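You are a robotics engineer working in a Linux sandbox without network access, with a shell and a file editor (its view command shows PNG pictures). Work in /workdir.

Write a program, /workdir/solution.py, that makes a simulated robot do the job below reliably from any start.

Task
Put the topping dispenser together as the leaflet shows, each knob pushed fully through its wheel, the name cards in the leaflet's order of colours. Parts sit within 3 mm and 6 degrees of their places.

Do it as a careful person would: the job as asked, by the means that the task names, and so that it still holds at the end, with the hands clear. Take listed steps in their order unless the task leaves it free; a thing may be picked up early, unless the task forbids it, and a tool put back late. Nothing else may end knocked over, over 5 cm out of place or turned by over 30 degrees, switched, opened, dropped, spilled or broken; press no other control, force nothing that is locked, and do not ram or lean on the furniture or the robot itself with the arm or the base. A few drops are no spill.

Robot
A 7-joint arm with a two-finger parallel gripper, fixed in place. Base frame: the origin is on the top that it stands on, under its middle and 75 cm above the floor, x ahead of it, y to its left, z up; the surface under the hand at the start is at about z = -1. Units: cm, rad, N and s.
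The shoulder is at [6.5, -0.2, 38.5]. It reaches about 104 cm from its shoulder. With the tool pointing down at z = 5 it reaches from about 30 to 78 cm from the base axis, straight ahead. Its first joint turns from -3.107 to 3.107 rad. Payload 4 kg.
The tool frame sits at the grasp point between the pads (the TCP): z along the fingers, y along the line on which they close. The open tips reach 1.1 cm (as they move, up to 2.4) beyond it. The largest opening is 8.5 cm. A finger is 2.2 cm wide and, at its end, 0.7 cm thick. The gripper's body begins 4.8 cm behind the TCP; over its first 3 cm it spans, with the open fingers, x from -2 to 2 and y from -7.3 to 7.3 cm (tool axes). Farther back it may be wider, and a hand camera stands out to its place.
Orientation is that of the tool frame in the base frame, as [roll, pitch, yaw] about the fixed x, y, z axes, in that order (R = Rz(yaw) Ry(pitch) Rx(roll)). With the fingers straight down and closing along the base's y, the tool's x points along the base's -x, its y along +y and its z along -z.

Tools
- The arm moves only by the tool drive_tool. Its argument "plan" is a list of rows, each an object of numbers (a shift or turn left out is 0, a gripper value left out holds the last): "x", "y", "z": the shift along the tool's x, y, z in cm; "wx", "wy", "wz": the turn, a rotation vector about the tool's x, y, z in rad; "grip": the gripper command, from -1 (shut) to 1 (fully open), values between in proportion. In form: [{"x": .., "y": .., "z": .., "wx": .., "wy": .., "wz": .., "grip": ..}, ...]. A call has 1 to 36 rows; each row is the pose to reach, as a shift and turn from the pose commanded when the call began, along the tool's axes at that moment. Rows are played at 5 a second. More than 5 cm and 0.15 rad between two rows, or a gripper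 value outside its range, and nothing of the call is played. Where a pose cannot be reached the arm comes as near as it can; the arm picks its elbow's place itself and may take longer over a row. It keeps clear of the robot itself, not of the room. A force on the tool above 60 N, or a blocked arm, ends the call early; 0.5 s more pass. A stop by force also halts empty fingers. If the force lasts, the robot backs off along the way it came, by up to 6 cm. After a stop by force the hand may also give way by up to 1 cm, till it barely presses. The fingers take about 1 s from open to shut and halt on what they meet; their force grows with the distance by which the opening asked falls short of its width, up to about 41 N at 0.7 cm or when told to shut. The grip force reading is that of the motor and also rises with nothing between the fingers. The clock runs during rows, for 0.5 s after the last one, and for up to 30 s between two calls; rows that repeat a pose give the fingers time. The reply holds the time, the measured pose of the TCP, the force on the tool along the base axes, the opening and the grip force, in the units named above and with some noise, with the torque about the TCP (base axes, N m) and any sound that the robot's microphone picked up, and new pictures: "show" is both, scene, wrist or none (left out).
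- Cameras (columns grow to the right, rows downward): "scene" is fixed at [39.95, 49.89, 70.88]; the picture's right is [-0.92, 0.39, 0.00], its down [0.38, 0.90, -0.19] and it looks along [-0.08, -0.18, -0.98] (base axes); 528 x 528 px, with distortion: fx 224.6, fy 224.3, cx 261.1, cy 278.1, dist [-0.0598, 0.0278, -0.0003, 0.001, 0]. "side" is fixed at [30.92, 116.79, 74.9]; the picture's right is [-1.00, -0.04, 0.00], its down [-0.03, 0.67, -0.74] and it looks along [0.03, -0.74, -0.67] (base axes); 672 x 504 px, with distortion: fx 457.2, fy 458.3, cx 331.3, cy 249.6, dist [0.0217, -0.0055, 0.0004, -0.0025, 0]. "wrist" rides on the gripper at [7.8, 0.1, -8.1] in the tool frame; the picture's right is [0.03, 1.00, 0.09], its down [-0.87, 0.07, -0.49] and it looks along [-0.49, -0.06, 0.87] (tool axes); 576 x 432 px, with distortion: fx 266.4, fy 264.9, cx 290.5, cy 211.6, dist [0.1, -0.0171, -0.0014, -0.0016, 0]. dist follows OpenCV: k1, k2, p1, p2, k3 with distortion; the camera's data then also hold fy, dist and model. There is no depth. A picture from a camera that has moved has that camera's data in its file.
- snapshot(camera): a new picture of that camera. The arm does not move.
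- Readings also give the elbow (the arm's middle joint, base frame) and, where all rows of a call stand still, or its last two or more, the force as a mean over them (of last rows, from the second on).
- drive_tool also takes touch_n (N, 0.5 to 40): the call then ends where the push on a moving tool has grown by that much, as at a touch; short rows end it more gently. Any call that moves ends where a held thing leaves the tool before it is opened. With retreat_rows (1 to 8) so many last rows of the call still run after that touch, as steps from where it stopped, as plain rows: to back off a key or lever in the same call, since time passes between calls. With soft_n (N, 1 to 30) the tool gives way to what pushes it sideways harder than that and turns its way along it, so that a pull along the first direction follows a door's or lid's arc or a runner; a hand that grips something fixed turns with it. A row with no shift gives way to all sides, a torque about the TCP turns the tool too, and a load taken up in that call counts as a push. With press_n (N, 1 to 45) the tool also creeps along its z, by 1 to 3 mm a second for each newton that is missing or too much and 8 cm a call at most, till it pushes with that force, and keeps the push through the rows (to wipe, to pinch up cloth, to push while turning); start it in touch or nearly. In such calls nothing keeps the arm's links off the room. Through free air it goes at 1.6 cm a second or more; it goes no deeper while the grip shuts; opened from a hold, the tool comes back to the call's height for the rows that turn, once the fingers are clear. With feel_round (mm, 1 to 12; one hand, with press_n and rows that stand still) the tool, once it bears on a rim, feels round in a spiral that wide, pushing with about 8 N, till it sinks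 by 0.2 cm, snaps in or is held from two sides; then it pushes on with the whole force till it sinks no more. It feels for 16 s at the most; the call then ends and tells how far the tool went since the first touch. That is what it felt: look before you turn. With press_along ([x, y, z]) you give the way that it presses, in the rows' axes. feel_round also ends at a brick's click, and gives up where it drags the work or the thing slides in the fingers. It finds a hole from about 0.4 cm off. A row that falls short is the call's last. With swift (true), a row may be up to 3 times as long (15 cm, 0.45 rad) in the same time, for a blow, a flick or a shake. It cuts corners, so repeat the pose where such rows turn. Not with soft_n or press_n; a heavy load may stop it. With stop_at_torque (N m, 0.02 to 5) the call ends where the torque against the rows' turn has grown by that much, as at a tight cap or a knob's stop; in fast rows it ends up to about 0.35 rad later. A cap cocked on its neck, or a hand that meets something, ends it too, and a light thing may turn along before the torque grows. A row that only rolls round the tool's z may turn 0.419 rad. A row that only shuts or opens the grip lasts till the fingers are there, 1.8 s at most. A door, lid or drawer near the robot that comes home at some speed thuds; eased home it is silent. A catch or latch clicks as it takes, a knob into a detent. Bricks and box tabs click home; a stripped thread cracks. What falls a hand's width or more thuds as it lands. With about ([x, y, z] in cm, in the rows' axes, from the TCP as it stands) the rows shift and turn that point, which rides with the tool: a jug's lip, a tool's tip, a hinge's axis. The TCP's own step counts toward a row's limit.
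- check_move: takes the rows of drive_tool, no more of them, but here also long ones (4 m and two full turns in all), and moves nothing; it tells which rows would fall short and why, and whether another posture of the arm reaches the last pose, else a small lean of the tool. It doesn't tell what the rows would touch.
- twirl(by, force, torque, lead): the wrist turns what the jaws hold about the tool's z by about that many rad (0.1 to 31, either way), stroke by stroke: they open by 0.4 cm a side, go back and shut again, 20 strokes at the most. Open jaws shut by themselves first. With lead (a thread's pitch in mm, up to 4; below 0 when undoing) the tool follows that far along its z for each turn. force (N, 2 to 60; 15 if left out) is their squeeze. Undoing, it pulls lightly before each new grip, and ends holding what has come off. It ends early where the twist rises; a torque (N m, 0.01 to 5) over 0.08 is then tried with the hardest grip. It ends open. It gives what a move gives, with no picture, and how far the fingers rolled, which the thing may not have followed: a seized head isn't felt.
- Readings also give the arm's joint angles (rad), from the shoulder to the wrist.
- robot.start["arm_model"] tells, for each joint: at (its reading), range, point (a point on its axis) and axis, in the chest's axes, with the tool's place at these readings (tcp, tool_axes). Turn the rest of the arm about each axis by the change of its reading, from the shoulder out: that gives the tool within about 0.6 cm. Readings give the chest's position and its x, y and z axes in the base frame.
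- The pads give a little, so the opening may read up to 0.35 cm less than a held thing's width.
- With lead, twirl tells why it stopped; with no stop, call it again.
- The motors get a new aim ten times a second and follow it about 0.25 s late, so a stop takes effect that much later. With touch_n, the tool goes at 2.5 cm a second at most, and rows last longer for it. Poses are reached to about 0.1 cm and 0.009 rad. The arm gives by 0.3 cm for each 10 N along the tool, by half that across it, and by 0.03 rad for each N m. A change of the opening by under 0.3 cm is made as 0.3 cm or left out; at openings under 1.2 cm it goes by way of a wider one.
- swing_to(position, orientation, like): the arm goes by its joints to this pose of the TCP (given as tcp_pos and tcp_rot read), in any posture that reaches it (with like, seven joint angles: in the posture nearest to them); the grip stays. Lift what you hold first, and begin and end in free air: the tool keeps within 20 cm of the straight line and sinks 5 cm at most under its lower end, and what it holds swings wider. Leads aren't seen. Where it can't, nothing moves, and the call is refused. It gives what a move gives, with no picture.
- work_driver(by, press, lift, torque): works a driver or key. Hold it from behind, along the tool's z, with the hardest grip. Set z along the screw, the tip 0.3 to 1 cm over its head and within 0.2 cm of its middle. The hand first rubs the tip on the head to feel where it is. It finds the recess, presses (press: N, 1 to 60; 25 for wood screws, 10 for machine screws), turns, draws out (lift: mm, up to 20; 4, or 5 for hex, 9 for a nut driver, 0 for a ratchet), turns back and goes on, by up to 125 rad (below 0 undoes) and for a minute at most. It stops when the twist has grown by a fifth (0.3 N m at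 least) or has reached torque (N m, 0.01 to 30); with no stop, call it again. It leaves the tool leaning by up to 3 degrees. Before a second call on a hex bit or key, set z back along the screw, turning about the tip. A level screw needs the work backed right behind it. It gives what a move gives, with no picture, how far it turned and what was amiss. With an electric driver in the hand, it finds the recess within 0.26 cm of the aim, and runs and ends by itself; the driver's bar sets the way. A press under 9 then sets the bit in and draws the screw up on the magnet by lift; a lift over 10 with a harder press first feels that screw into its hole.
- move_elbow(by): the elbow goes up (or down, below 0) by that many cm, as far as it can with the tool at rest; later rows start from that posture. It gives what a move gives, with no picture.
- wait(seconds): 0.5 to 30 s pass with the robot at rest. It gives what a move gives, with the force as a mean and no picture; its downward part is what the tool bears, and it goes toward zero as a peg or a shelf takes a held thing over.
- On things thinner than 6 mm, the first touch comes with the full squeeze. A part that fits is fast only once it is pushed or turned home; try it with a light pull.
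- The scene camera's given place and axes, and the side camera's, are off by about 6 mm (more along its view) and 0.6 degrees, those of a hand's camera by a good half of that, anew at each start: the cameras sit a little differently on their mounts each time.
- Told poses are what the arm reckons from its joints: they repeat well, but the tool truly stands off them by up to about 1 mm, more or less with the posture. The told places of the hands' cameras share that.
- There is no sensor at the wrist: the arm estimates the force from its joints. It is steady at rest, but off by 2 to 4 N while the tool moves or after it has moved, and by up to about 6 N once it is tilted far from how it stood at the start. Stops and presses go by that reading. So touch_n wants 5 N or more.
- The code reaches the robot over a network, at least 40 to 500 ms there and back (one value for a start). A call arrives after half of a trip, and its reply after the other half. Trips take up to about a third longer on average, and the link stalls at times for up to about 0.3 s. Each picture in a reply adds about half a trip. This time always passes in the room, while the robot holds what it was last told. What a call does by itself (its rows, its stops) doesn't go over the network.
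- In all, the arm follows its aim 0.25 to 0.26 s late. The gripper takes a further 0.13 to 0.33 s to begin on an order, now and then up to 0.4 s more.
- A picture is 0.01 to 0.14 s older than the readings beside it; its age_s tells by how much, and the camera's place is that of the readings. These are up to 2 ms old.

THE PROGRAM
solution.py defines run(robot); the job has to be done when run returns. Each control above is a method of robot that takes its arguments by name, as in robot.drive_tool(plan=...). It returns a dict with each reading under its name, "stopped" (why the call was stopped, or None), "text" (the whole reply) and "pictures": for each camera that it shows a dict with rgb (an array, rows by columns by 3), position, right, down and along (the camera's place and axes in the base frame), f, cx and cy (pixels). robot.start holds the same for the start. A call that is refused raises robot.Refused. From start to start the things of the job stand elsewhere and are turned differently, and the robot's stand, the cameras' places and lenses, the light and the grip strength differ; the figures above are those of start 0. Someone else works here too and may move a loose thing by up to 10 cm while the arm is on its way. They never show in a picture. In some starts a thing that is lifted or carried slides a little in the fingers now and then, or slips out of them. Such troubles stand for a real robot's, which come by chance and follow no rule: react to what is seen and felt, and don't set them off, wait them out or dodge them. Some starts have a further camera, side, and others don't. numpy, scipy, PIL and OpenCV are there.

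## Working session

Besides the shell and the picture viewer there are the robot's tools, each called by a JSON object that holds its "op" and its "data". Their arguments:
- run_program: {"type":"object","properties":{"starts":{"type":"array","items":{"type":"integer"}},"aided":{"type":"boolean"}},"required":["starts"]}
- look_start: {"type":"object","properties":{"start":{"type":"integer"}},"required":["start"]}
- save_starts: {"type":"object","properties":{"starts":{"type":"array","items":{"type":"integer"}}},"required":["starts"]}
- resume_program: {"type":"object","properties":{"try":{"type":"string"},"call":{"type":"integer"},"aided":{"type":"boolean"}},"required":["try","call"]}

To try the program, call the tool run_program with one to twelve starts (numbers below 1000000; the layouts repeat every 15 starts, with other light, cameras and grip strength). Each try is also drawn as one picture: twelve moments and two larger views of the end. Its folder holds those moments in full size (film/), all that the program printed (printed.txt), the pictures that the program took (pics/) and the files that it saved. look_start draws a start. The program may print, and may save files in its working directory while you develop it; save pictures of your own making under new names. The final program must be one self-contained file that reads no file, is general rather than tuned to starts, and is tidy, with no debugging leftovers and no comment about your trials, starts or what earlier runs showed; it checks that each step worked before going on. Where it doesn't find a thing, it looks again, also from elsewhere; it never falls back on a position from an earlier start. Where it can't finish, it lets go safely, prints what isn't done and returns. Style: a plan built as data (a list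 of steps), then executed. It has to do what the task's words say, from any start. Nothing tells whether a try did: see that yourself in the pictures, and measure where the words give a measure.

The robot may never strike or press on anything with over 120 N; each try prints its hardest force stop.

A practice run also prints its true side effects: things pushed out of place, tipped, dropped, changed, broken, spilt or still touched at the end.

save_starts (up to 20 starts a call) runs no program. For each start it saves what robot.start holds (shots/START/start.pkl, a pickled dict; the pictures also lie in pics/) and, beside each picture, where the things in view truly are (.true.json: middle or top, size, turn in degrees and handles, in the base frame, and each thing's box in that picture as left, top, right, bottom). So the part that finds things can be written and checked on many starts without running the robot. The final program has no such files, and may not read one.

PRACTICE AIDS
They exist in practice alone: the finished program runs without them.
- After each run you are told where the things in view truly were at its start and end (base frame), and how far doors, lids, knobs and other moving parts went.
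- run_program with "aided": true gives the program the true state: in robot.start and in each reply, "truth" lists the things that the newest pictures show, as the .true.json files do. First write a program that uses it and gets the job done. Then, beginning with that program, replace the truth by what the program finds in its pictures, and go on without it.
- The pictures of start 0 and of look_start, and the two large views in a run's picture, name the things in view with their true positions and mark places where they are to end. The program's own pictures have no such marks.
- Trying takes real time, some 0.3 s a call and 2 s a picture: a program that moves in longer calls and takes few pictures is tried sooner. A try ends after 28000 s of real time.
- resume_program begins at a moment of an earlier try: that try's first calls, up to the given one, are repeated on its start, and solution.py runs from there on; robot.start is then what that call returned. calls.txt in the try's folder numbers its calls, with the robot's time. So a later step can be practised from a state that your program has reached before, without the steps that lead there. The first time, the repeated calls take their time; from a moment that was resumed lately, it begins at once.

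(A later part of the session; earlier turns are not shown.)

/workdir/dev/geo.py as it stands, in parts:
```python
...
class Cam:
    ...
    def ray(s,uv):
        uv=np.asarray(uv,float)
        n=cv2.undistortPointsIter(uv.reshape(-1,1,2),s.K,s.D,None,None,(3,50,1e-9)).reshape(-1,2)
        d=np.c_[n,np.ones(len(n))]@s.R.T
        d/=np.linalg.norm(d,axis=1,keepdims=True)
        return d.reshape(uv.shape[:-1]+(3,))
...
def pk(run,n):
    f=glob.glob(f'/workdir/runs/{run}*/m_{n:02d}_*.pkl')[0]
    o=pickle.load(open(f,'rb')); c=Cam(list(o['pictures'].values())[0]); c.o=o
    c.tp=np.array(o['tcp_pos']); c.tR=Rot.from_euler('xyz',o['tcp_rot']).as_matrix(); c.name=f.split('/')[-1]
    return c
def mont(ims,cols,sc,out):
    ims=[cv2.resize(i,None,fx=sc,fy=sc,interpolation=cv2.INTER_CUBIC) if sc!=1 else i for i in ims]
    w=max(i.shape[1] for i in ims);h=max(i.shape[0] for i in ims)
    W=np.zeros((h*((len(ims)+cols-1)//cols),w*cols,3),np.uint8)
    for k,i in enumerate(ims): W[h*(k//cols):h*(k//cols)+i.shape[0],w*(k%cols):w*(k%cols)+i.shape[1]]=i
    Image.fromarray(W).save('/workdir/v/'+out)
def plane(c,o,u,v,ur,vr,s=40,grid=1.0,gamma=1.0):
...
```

View /workdir/v/a.png

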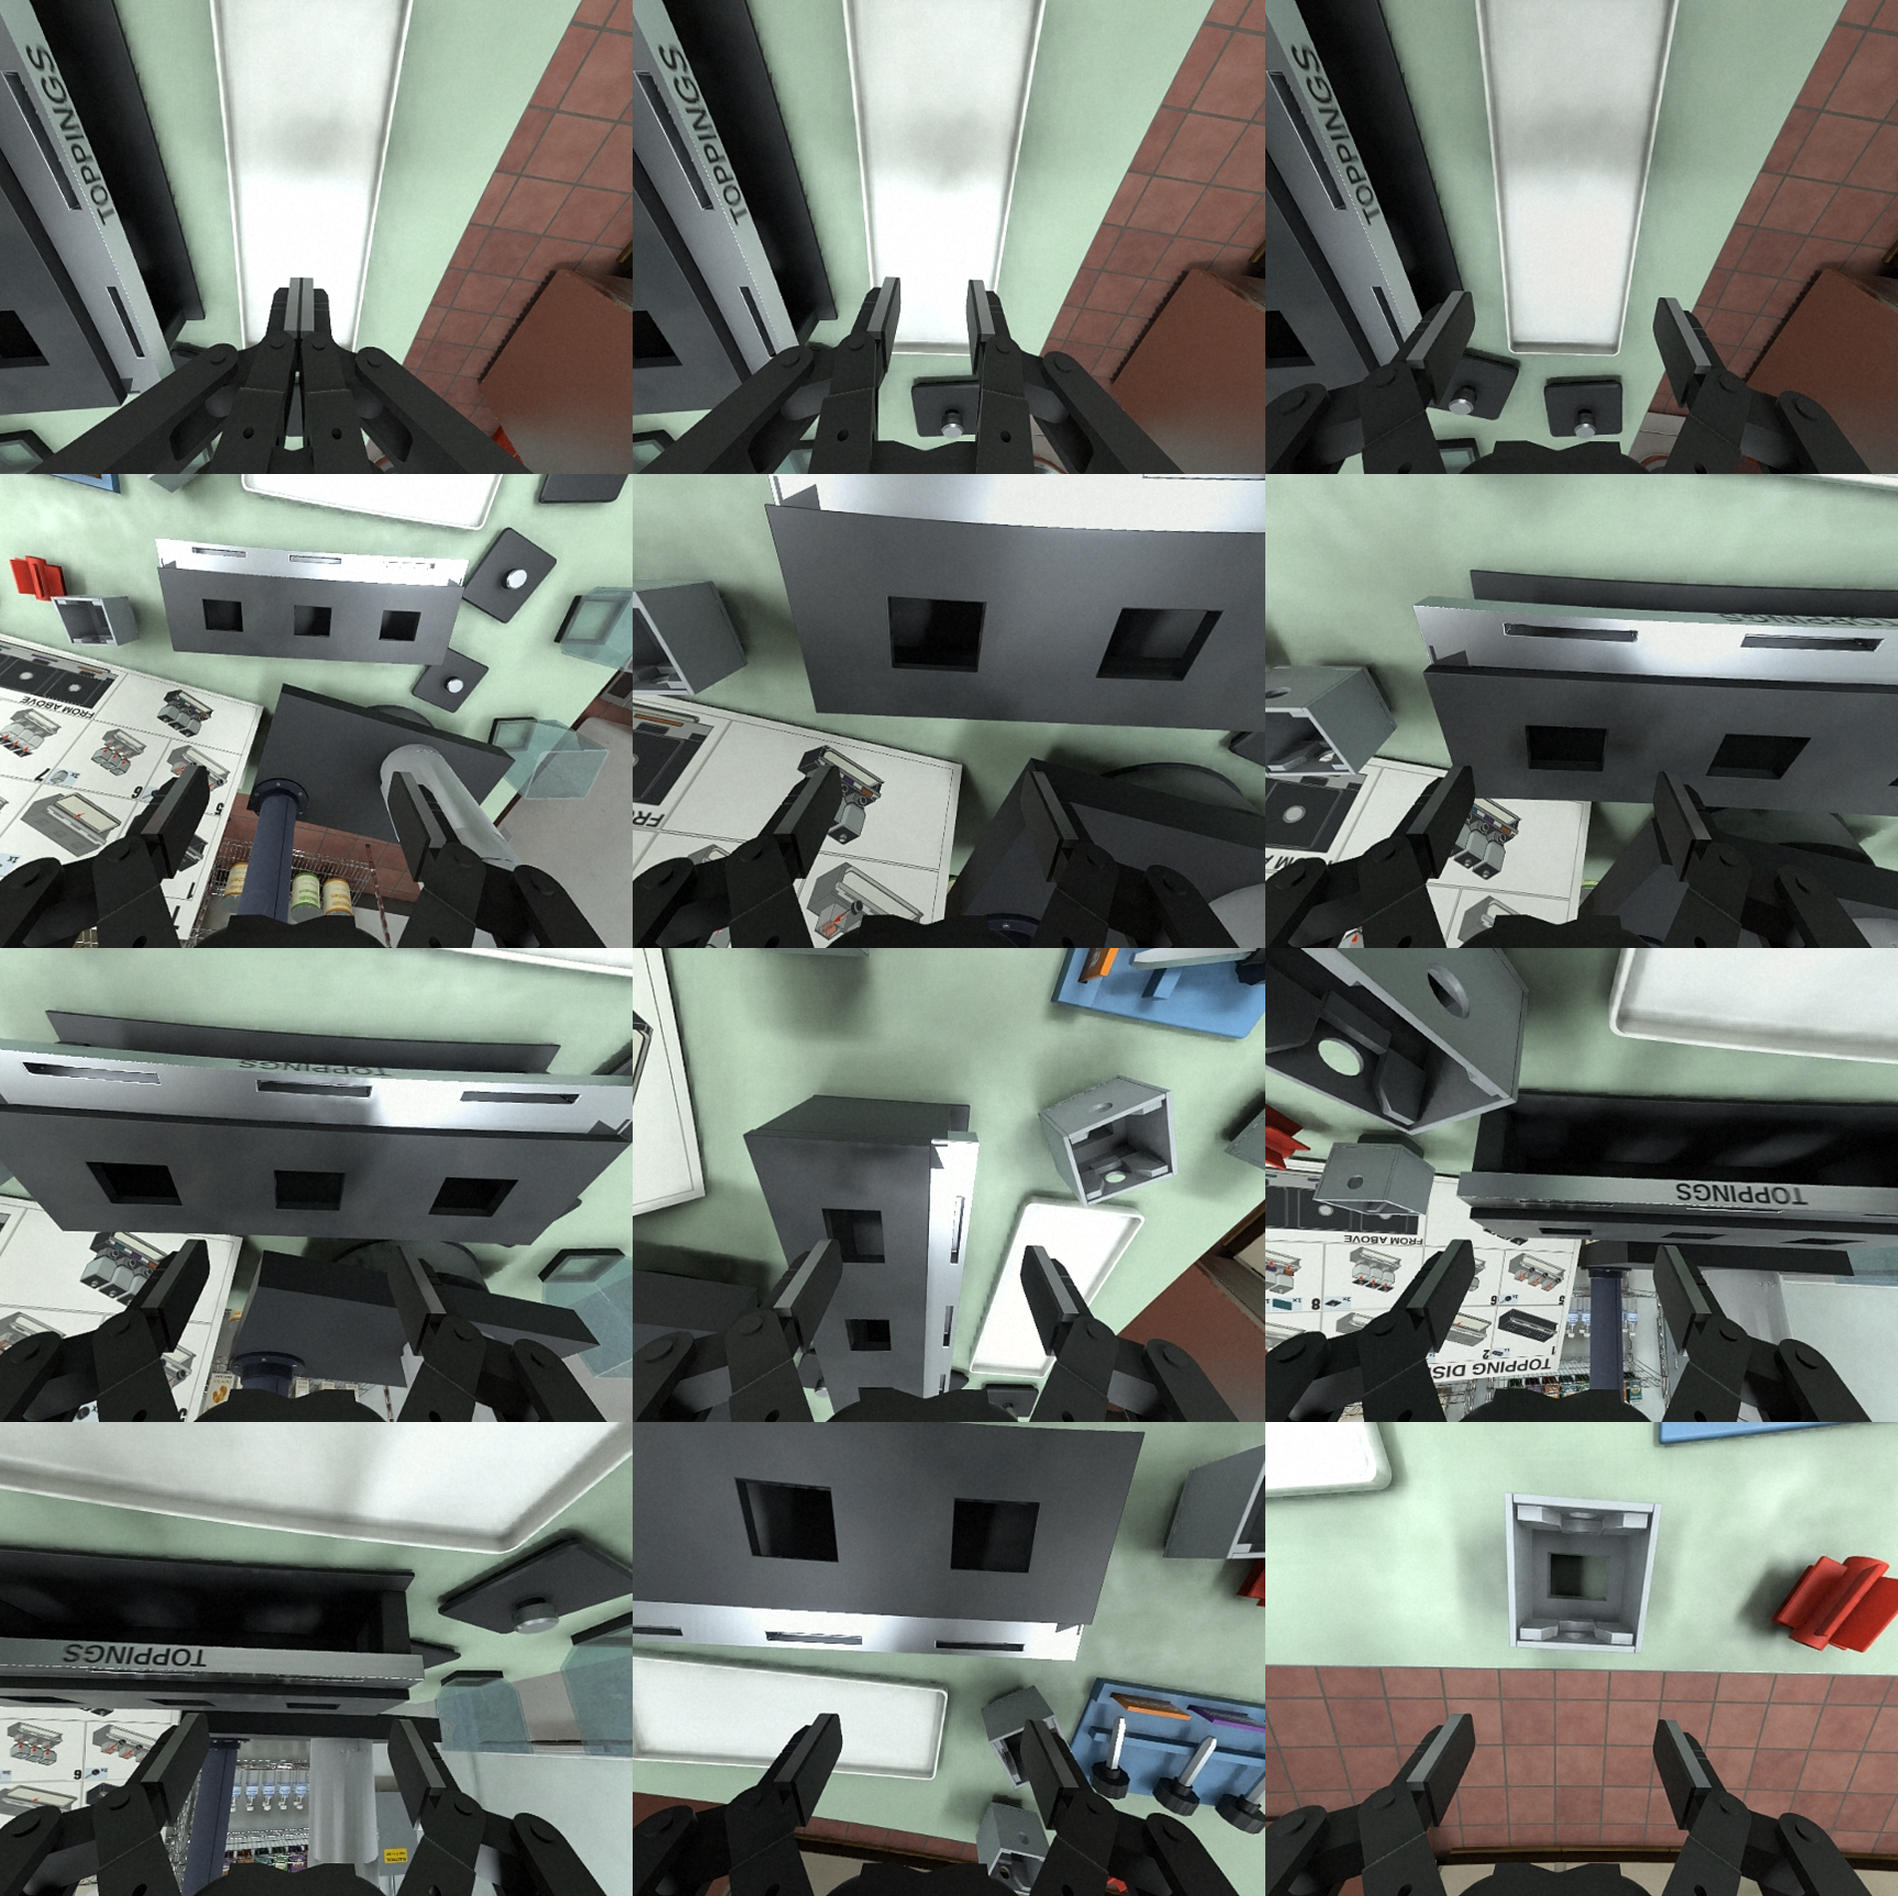

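View /workdir/v/b.png

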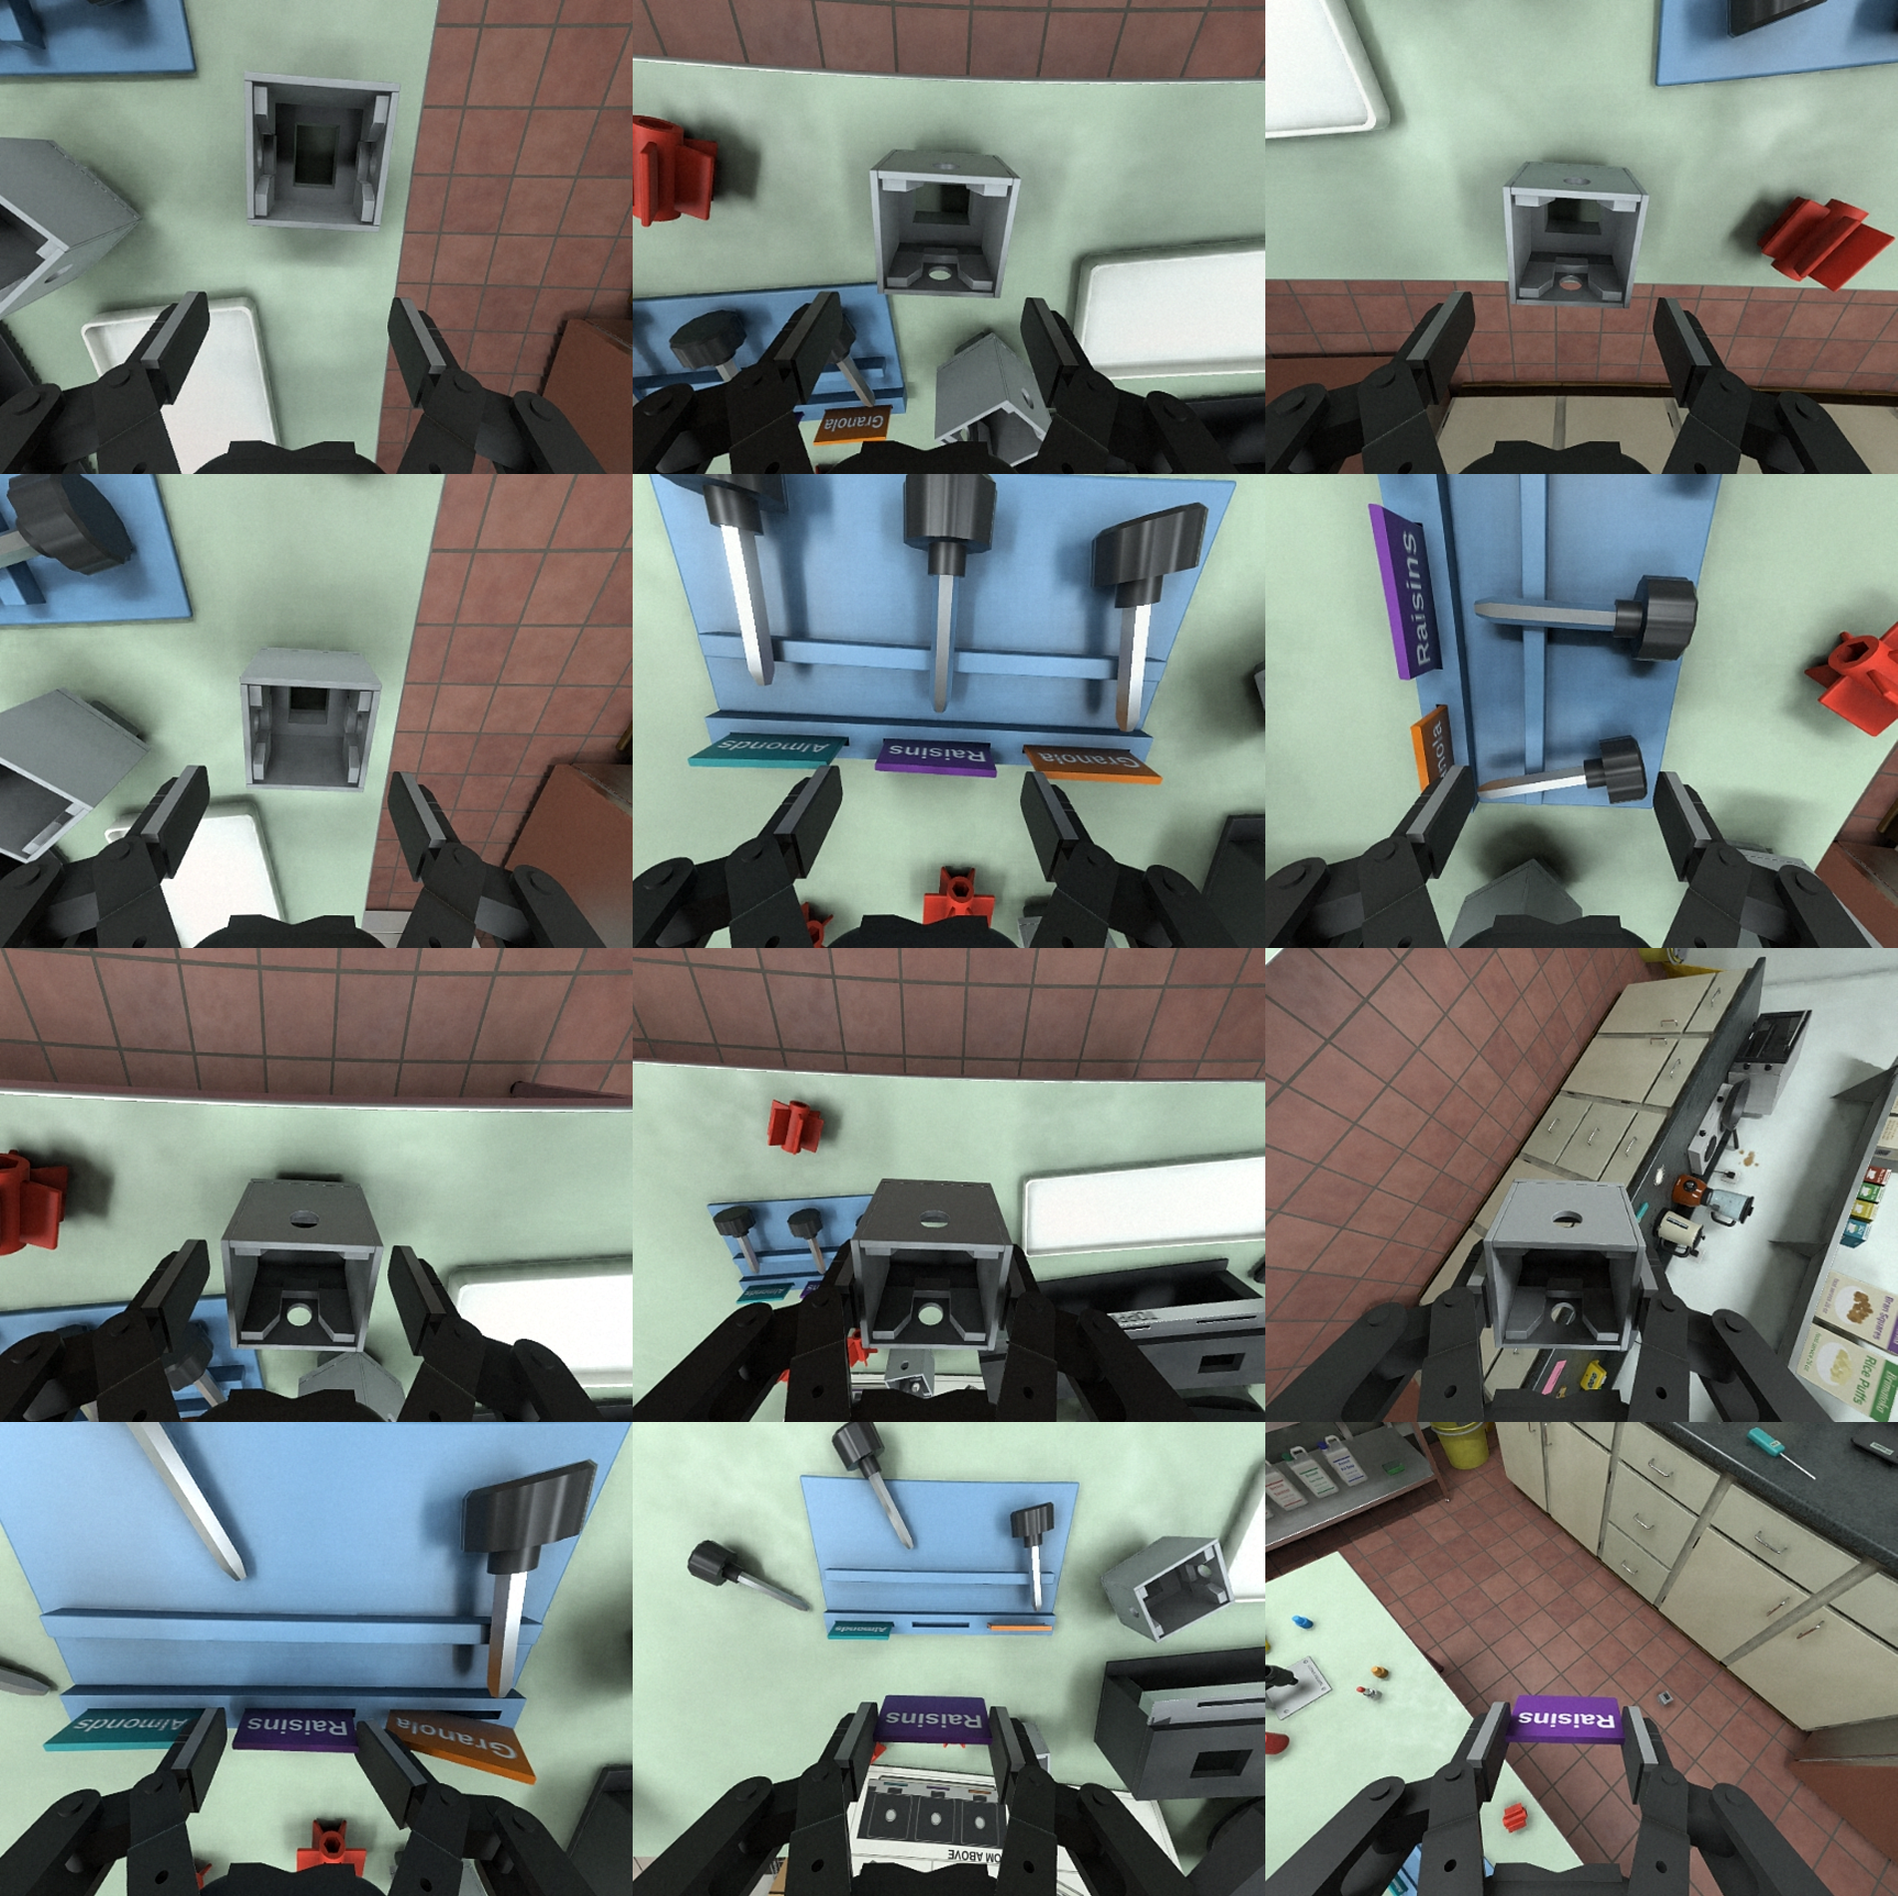

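```bash
cd /workdir && cat > dev/ba.py <<'EOF'
from geo import *
from scipy.optimize import least_squares
def fix(c,x):
    import copy
    d=copy.copy(c); d.p=c.p+c.R@x[:3]; d.R=c.R@Rot.from_rotvec(x[3:6]).as_matrix()
    if len(x)>6:
        d.K=c.K.copy(); d.K[0,0]*=1+x[6]; d.K[1,1]*=1+x[6]; d.K[0,2]+=x[7]*100; d.K[1,2]+=x[8]*100
    return d
def ba(cams,intr=False,verbose=True):
    sift=cv2.SIFT_create(contrastThreshold=0.02,enable_precise_upscale=True)
    F=[]
    for c in cams:
        g=cv2.cvtColor(c.rgb,cv2.COLOR_RGB2GRAY); m=np.full(g.shape,255,np.uint8); m[270:]=0
        k,d=sift.detectAndCompute(g,m); F.append((np.array([p.pt for p in k]),d))
    M=[]
    for i in range(len(cams)):
        for j in range(i):
            mm=cv2.BFMatcher().knnMatch(F[i][1],F[j][1],k=2)
            mm=[a for a,b in mm if a.distance<0.75*b.distance]
            if len(mm)<5: continue
            M.append((i,j,F[i][0][[a.queryIdx for a in mm]],F[j][0][[a.trainIdx for a in mm]]))
    def res(x):
        cs=[fix(c,x) for c in cams]; r=[]
        for i,j,u,v in M:
            a=cs[i].ray(u);b=cs[j].ray(v);t=cs[j].p-cs[i].p; t=t/max(np.linalg.norm(t),1e-6)
            na=np.cross(t,a);nb=np.cross(t,b)
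            r.append((na*b).sum(1)/np.sqrt((na**2).sum(1)+(nb**2).sum(1))*250)
        return np.concatenate(r)
    x=np.zeros(9 if intr else 6)
    for s in (3,1,0.4):
        x=least_squares(res,x,loss='cauchy',f_scale=s,x_scale=[.3]*3+[.005]*(len(x)-3)).x
    r=res(x); print(np.round(x,4),len(r),(abs(r)<1).sum(),np.std(r[abs(r)<1]))
    return x
if __name__=='__main__':
    cams=[pk('007',n) for n in range(12,29)]
    x=ba(cams); np.save('/workdir/dev/x007.npy',x); ba(cams,True); ba(cams[::2]); ba(cams[1::2])
EOF
cd dev && time python3 ba.py
```

```text
[-0.048   0.0164 -0.2927  0.028  -0.0036  0.0045] 2602 170 0.4607574349873926
[ 5.42446600e+05  2.53394388e+07 -5.11633445e+07  3.98300000e-01
  2.89800000e-01 -1.27310000e+00  1.44152364e+06 -1.65473580e+03
  3.36972150e+03] 2602 2602 8.44261114779577e-05
[-0.5411 -0.3429  0.075   0.0252  0.0466 -0.0468] 697 29 0.4415291891787757
[ 0.0289  4.3447 -8.7023  0.0701  0.0291 -0.2173] 467 16 0.4282514140793257
real	2m32.926s
user	4m45.930s
sys	0m0.447s
```

```bash
cd /workdir && python3 -c "
import sys; sys.path.insert(0,'dev')
from geo import *
T=-0.3
y=np.radians(105); l=np.array([np.cos(y),np.sin(y),0]); f=np.array([l[1],-l[0],0]); c0=np.array([22.5,20.6,T]); Z=np.array([0,0,1.])
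ims=[plane(pk('007',14),c0+8.6*Z,l,f,(-3,18),(-7,7),s=42,gamma=.7),plane(pk('007',15),c0+7.6*Z,l,f,(-3,18),(-7,7),s=42,gamma=.7),
plane(pk('007',18),c0+3*f,l,-Z,(-3,18),(-10,3),s=42,gamma=.5),plane(pk('007',17),c0+17*l,f,-Z,(-10,11),(-10,3),s=42,gamma=.5)]
y=np.radians(91); l=np.array([np.cos(y),np.sin(y),0]); f=np.array([l[1],-l[0],0]); c0=np.array([46.3,44.1,T])
a=[plane(pk('007',21),c0+6.6*Z,l,f,(-3.5,3.5),(-3.5,3.5),s=63,gamma=.7),plane(pk('007',28),c0+2.8*f,l,-Z,(-3.5,3.5),(-7,0),s=63,gamma=.7),plane(pk('007',28),c0-2.1*f,l,-Z,(-3.5,3.5),(-7,0),s=63,gamma=.6),plane(pk('007',22),c0+6.6*Z,l,f,(-3.5,3.5),(-3.5,3.5),s=63,gamma=.7)]
ims+=[np.hstack(a[:2]),np.hstack(a[2:])]
mont(ims,2,1,'a.png')
"
```

```text
(no output)
```

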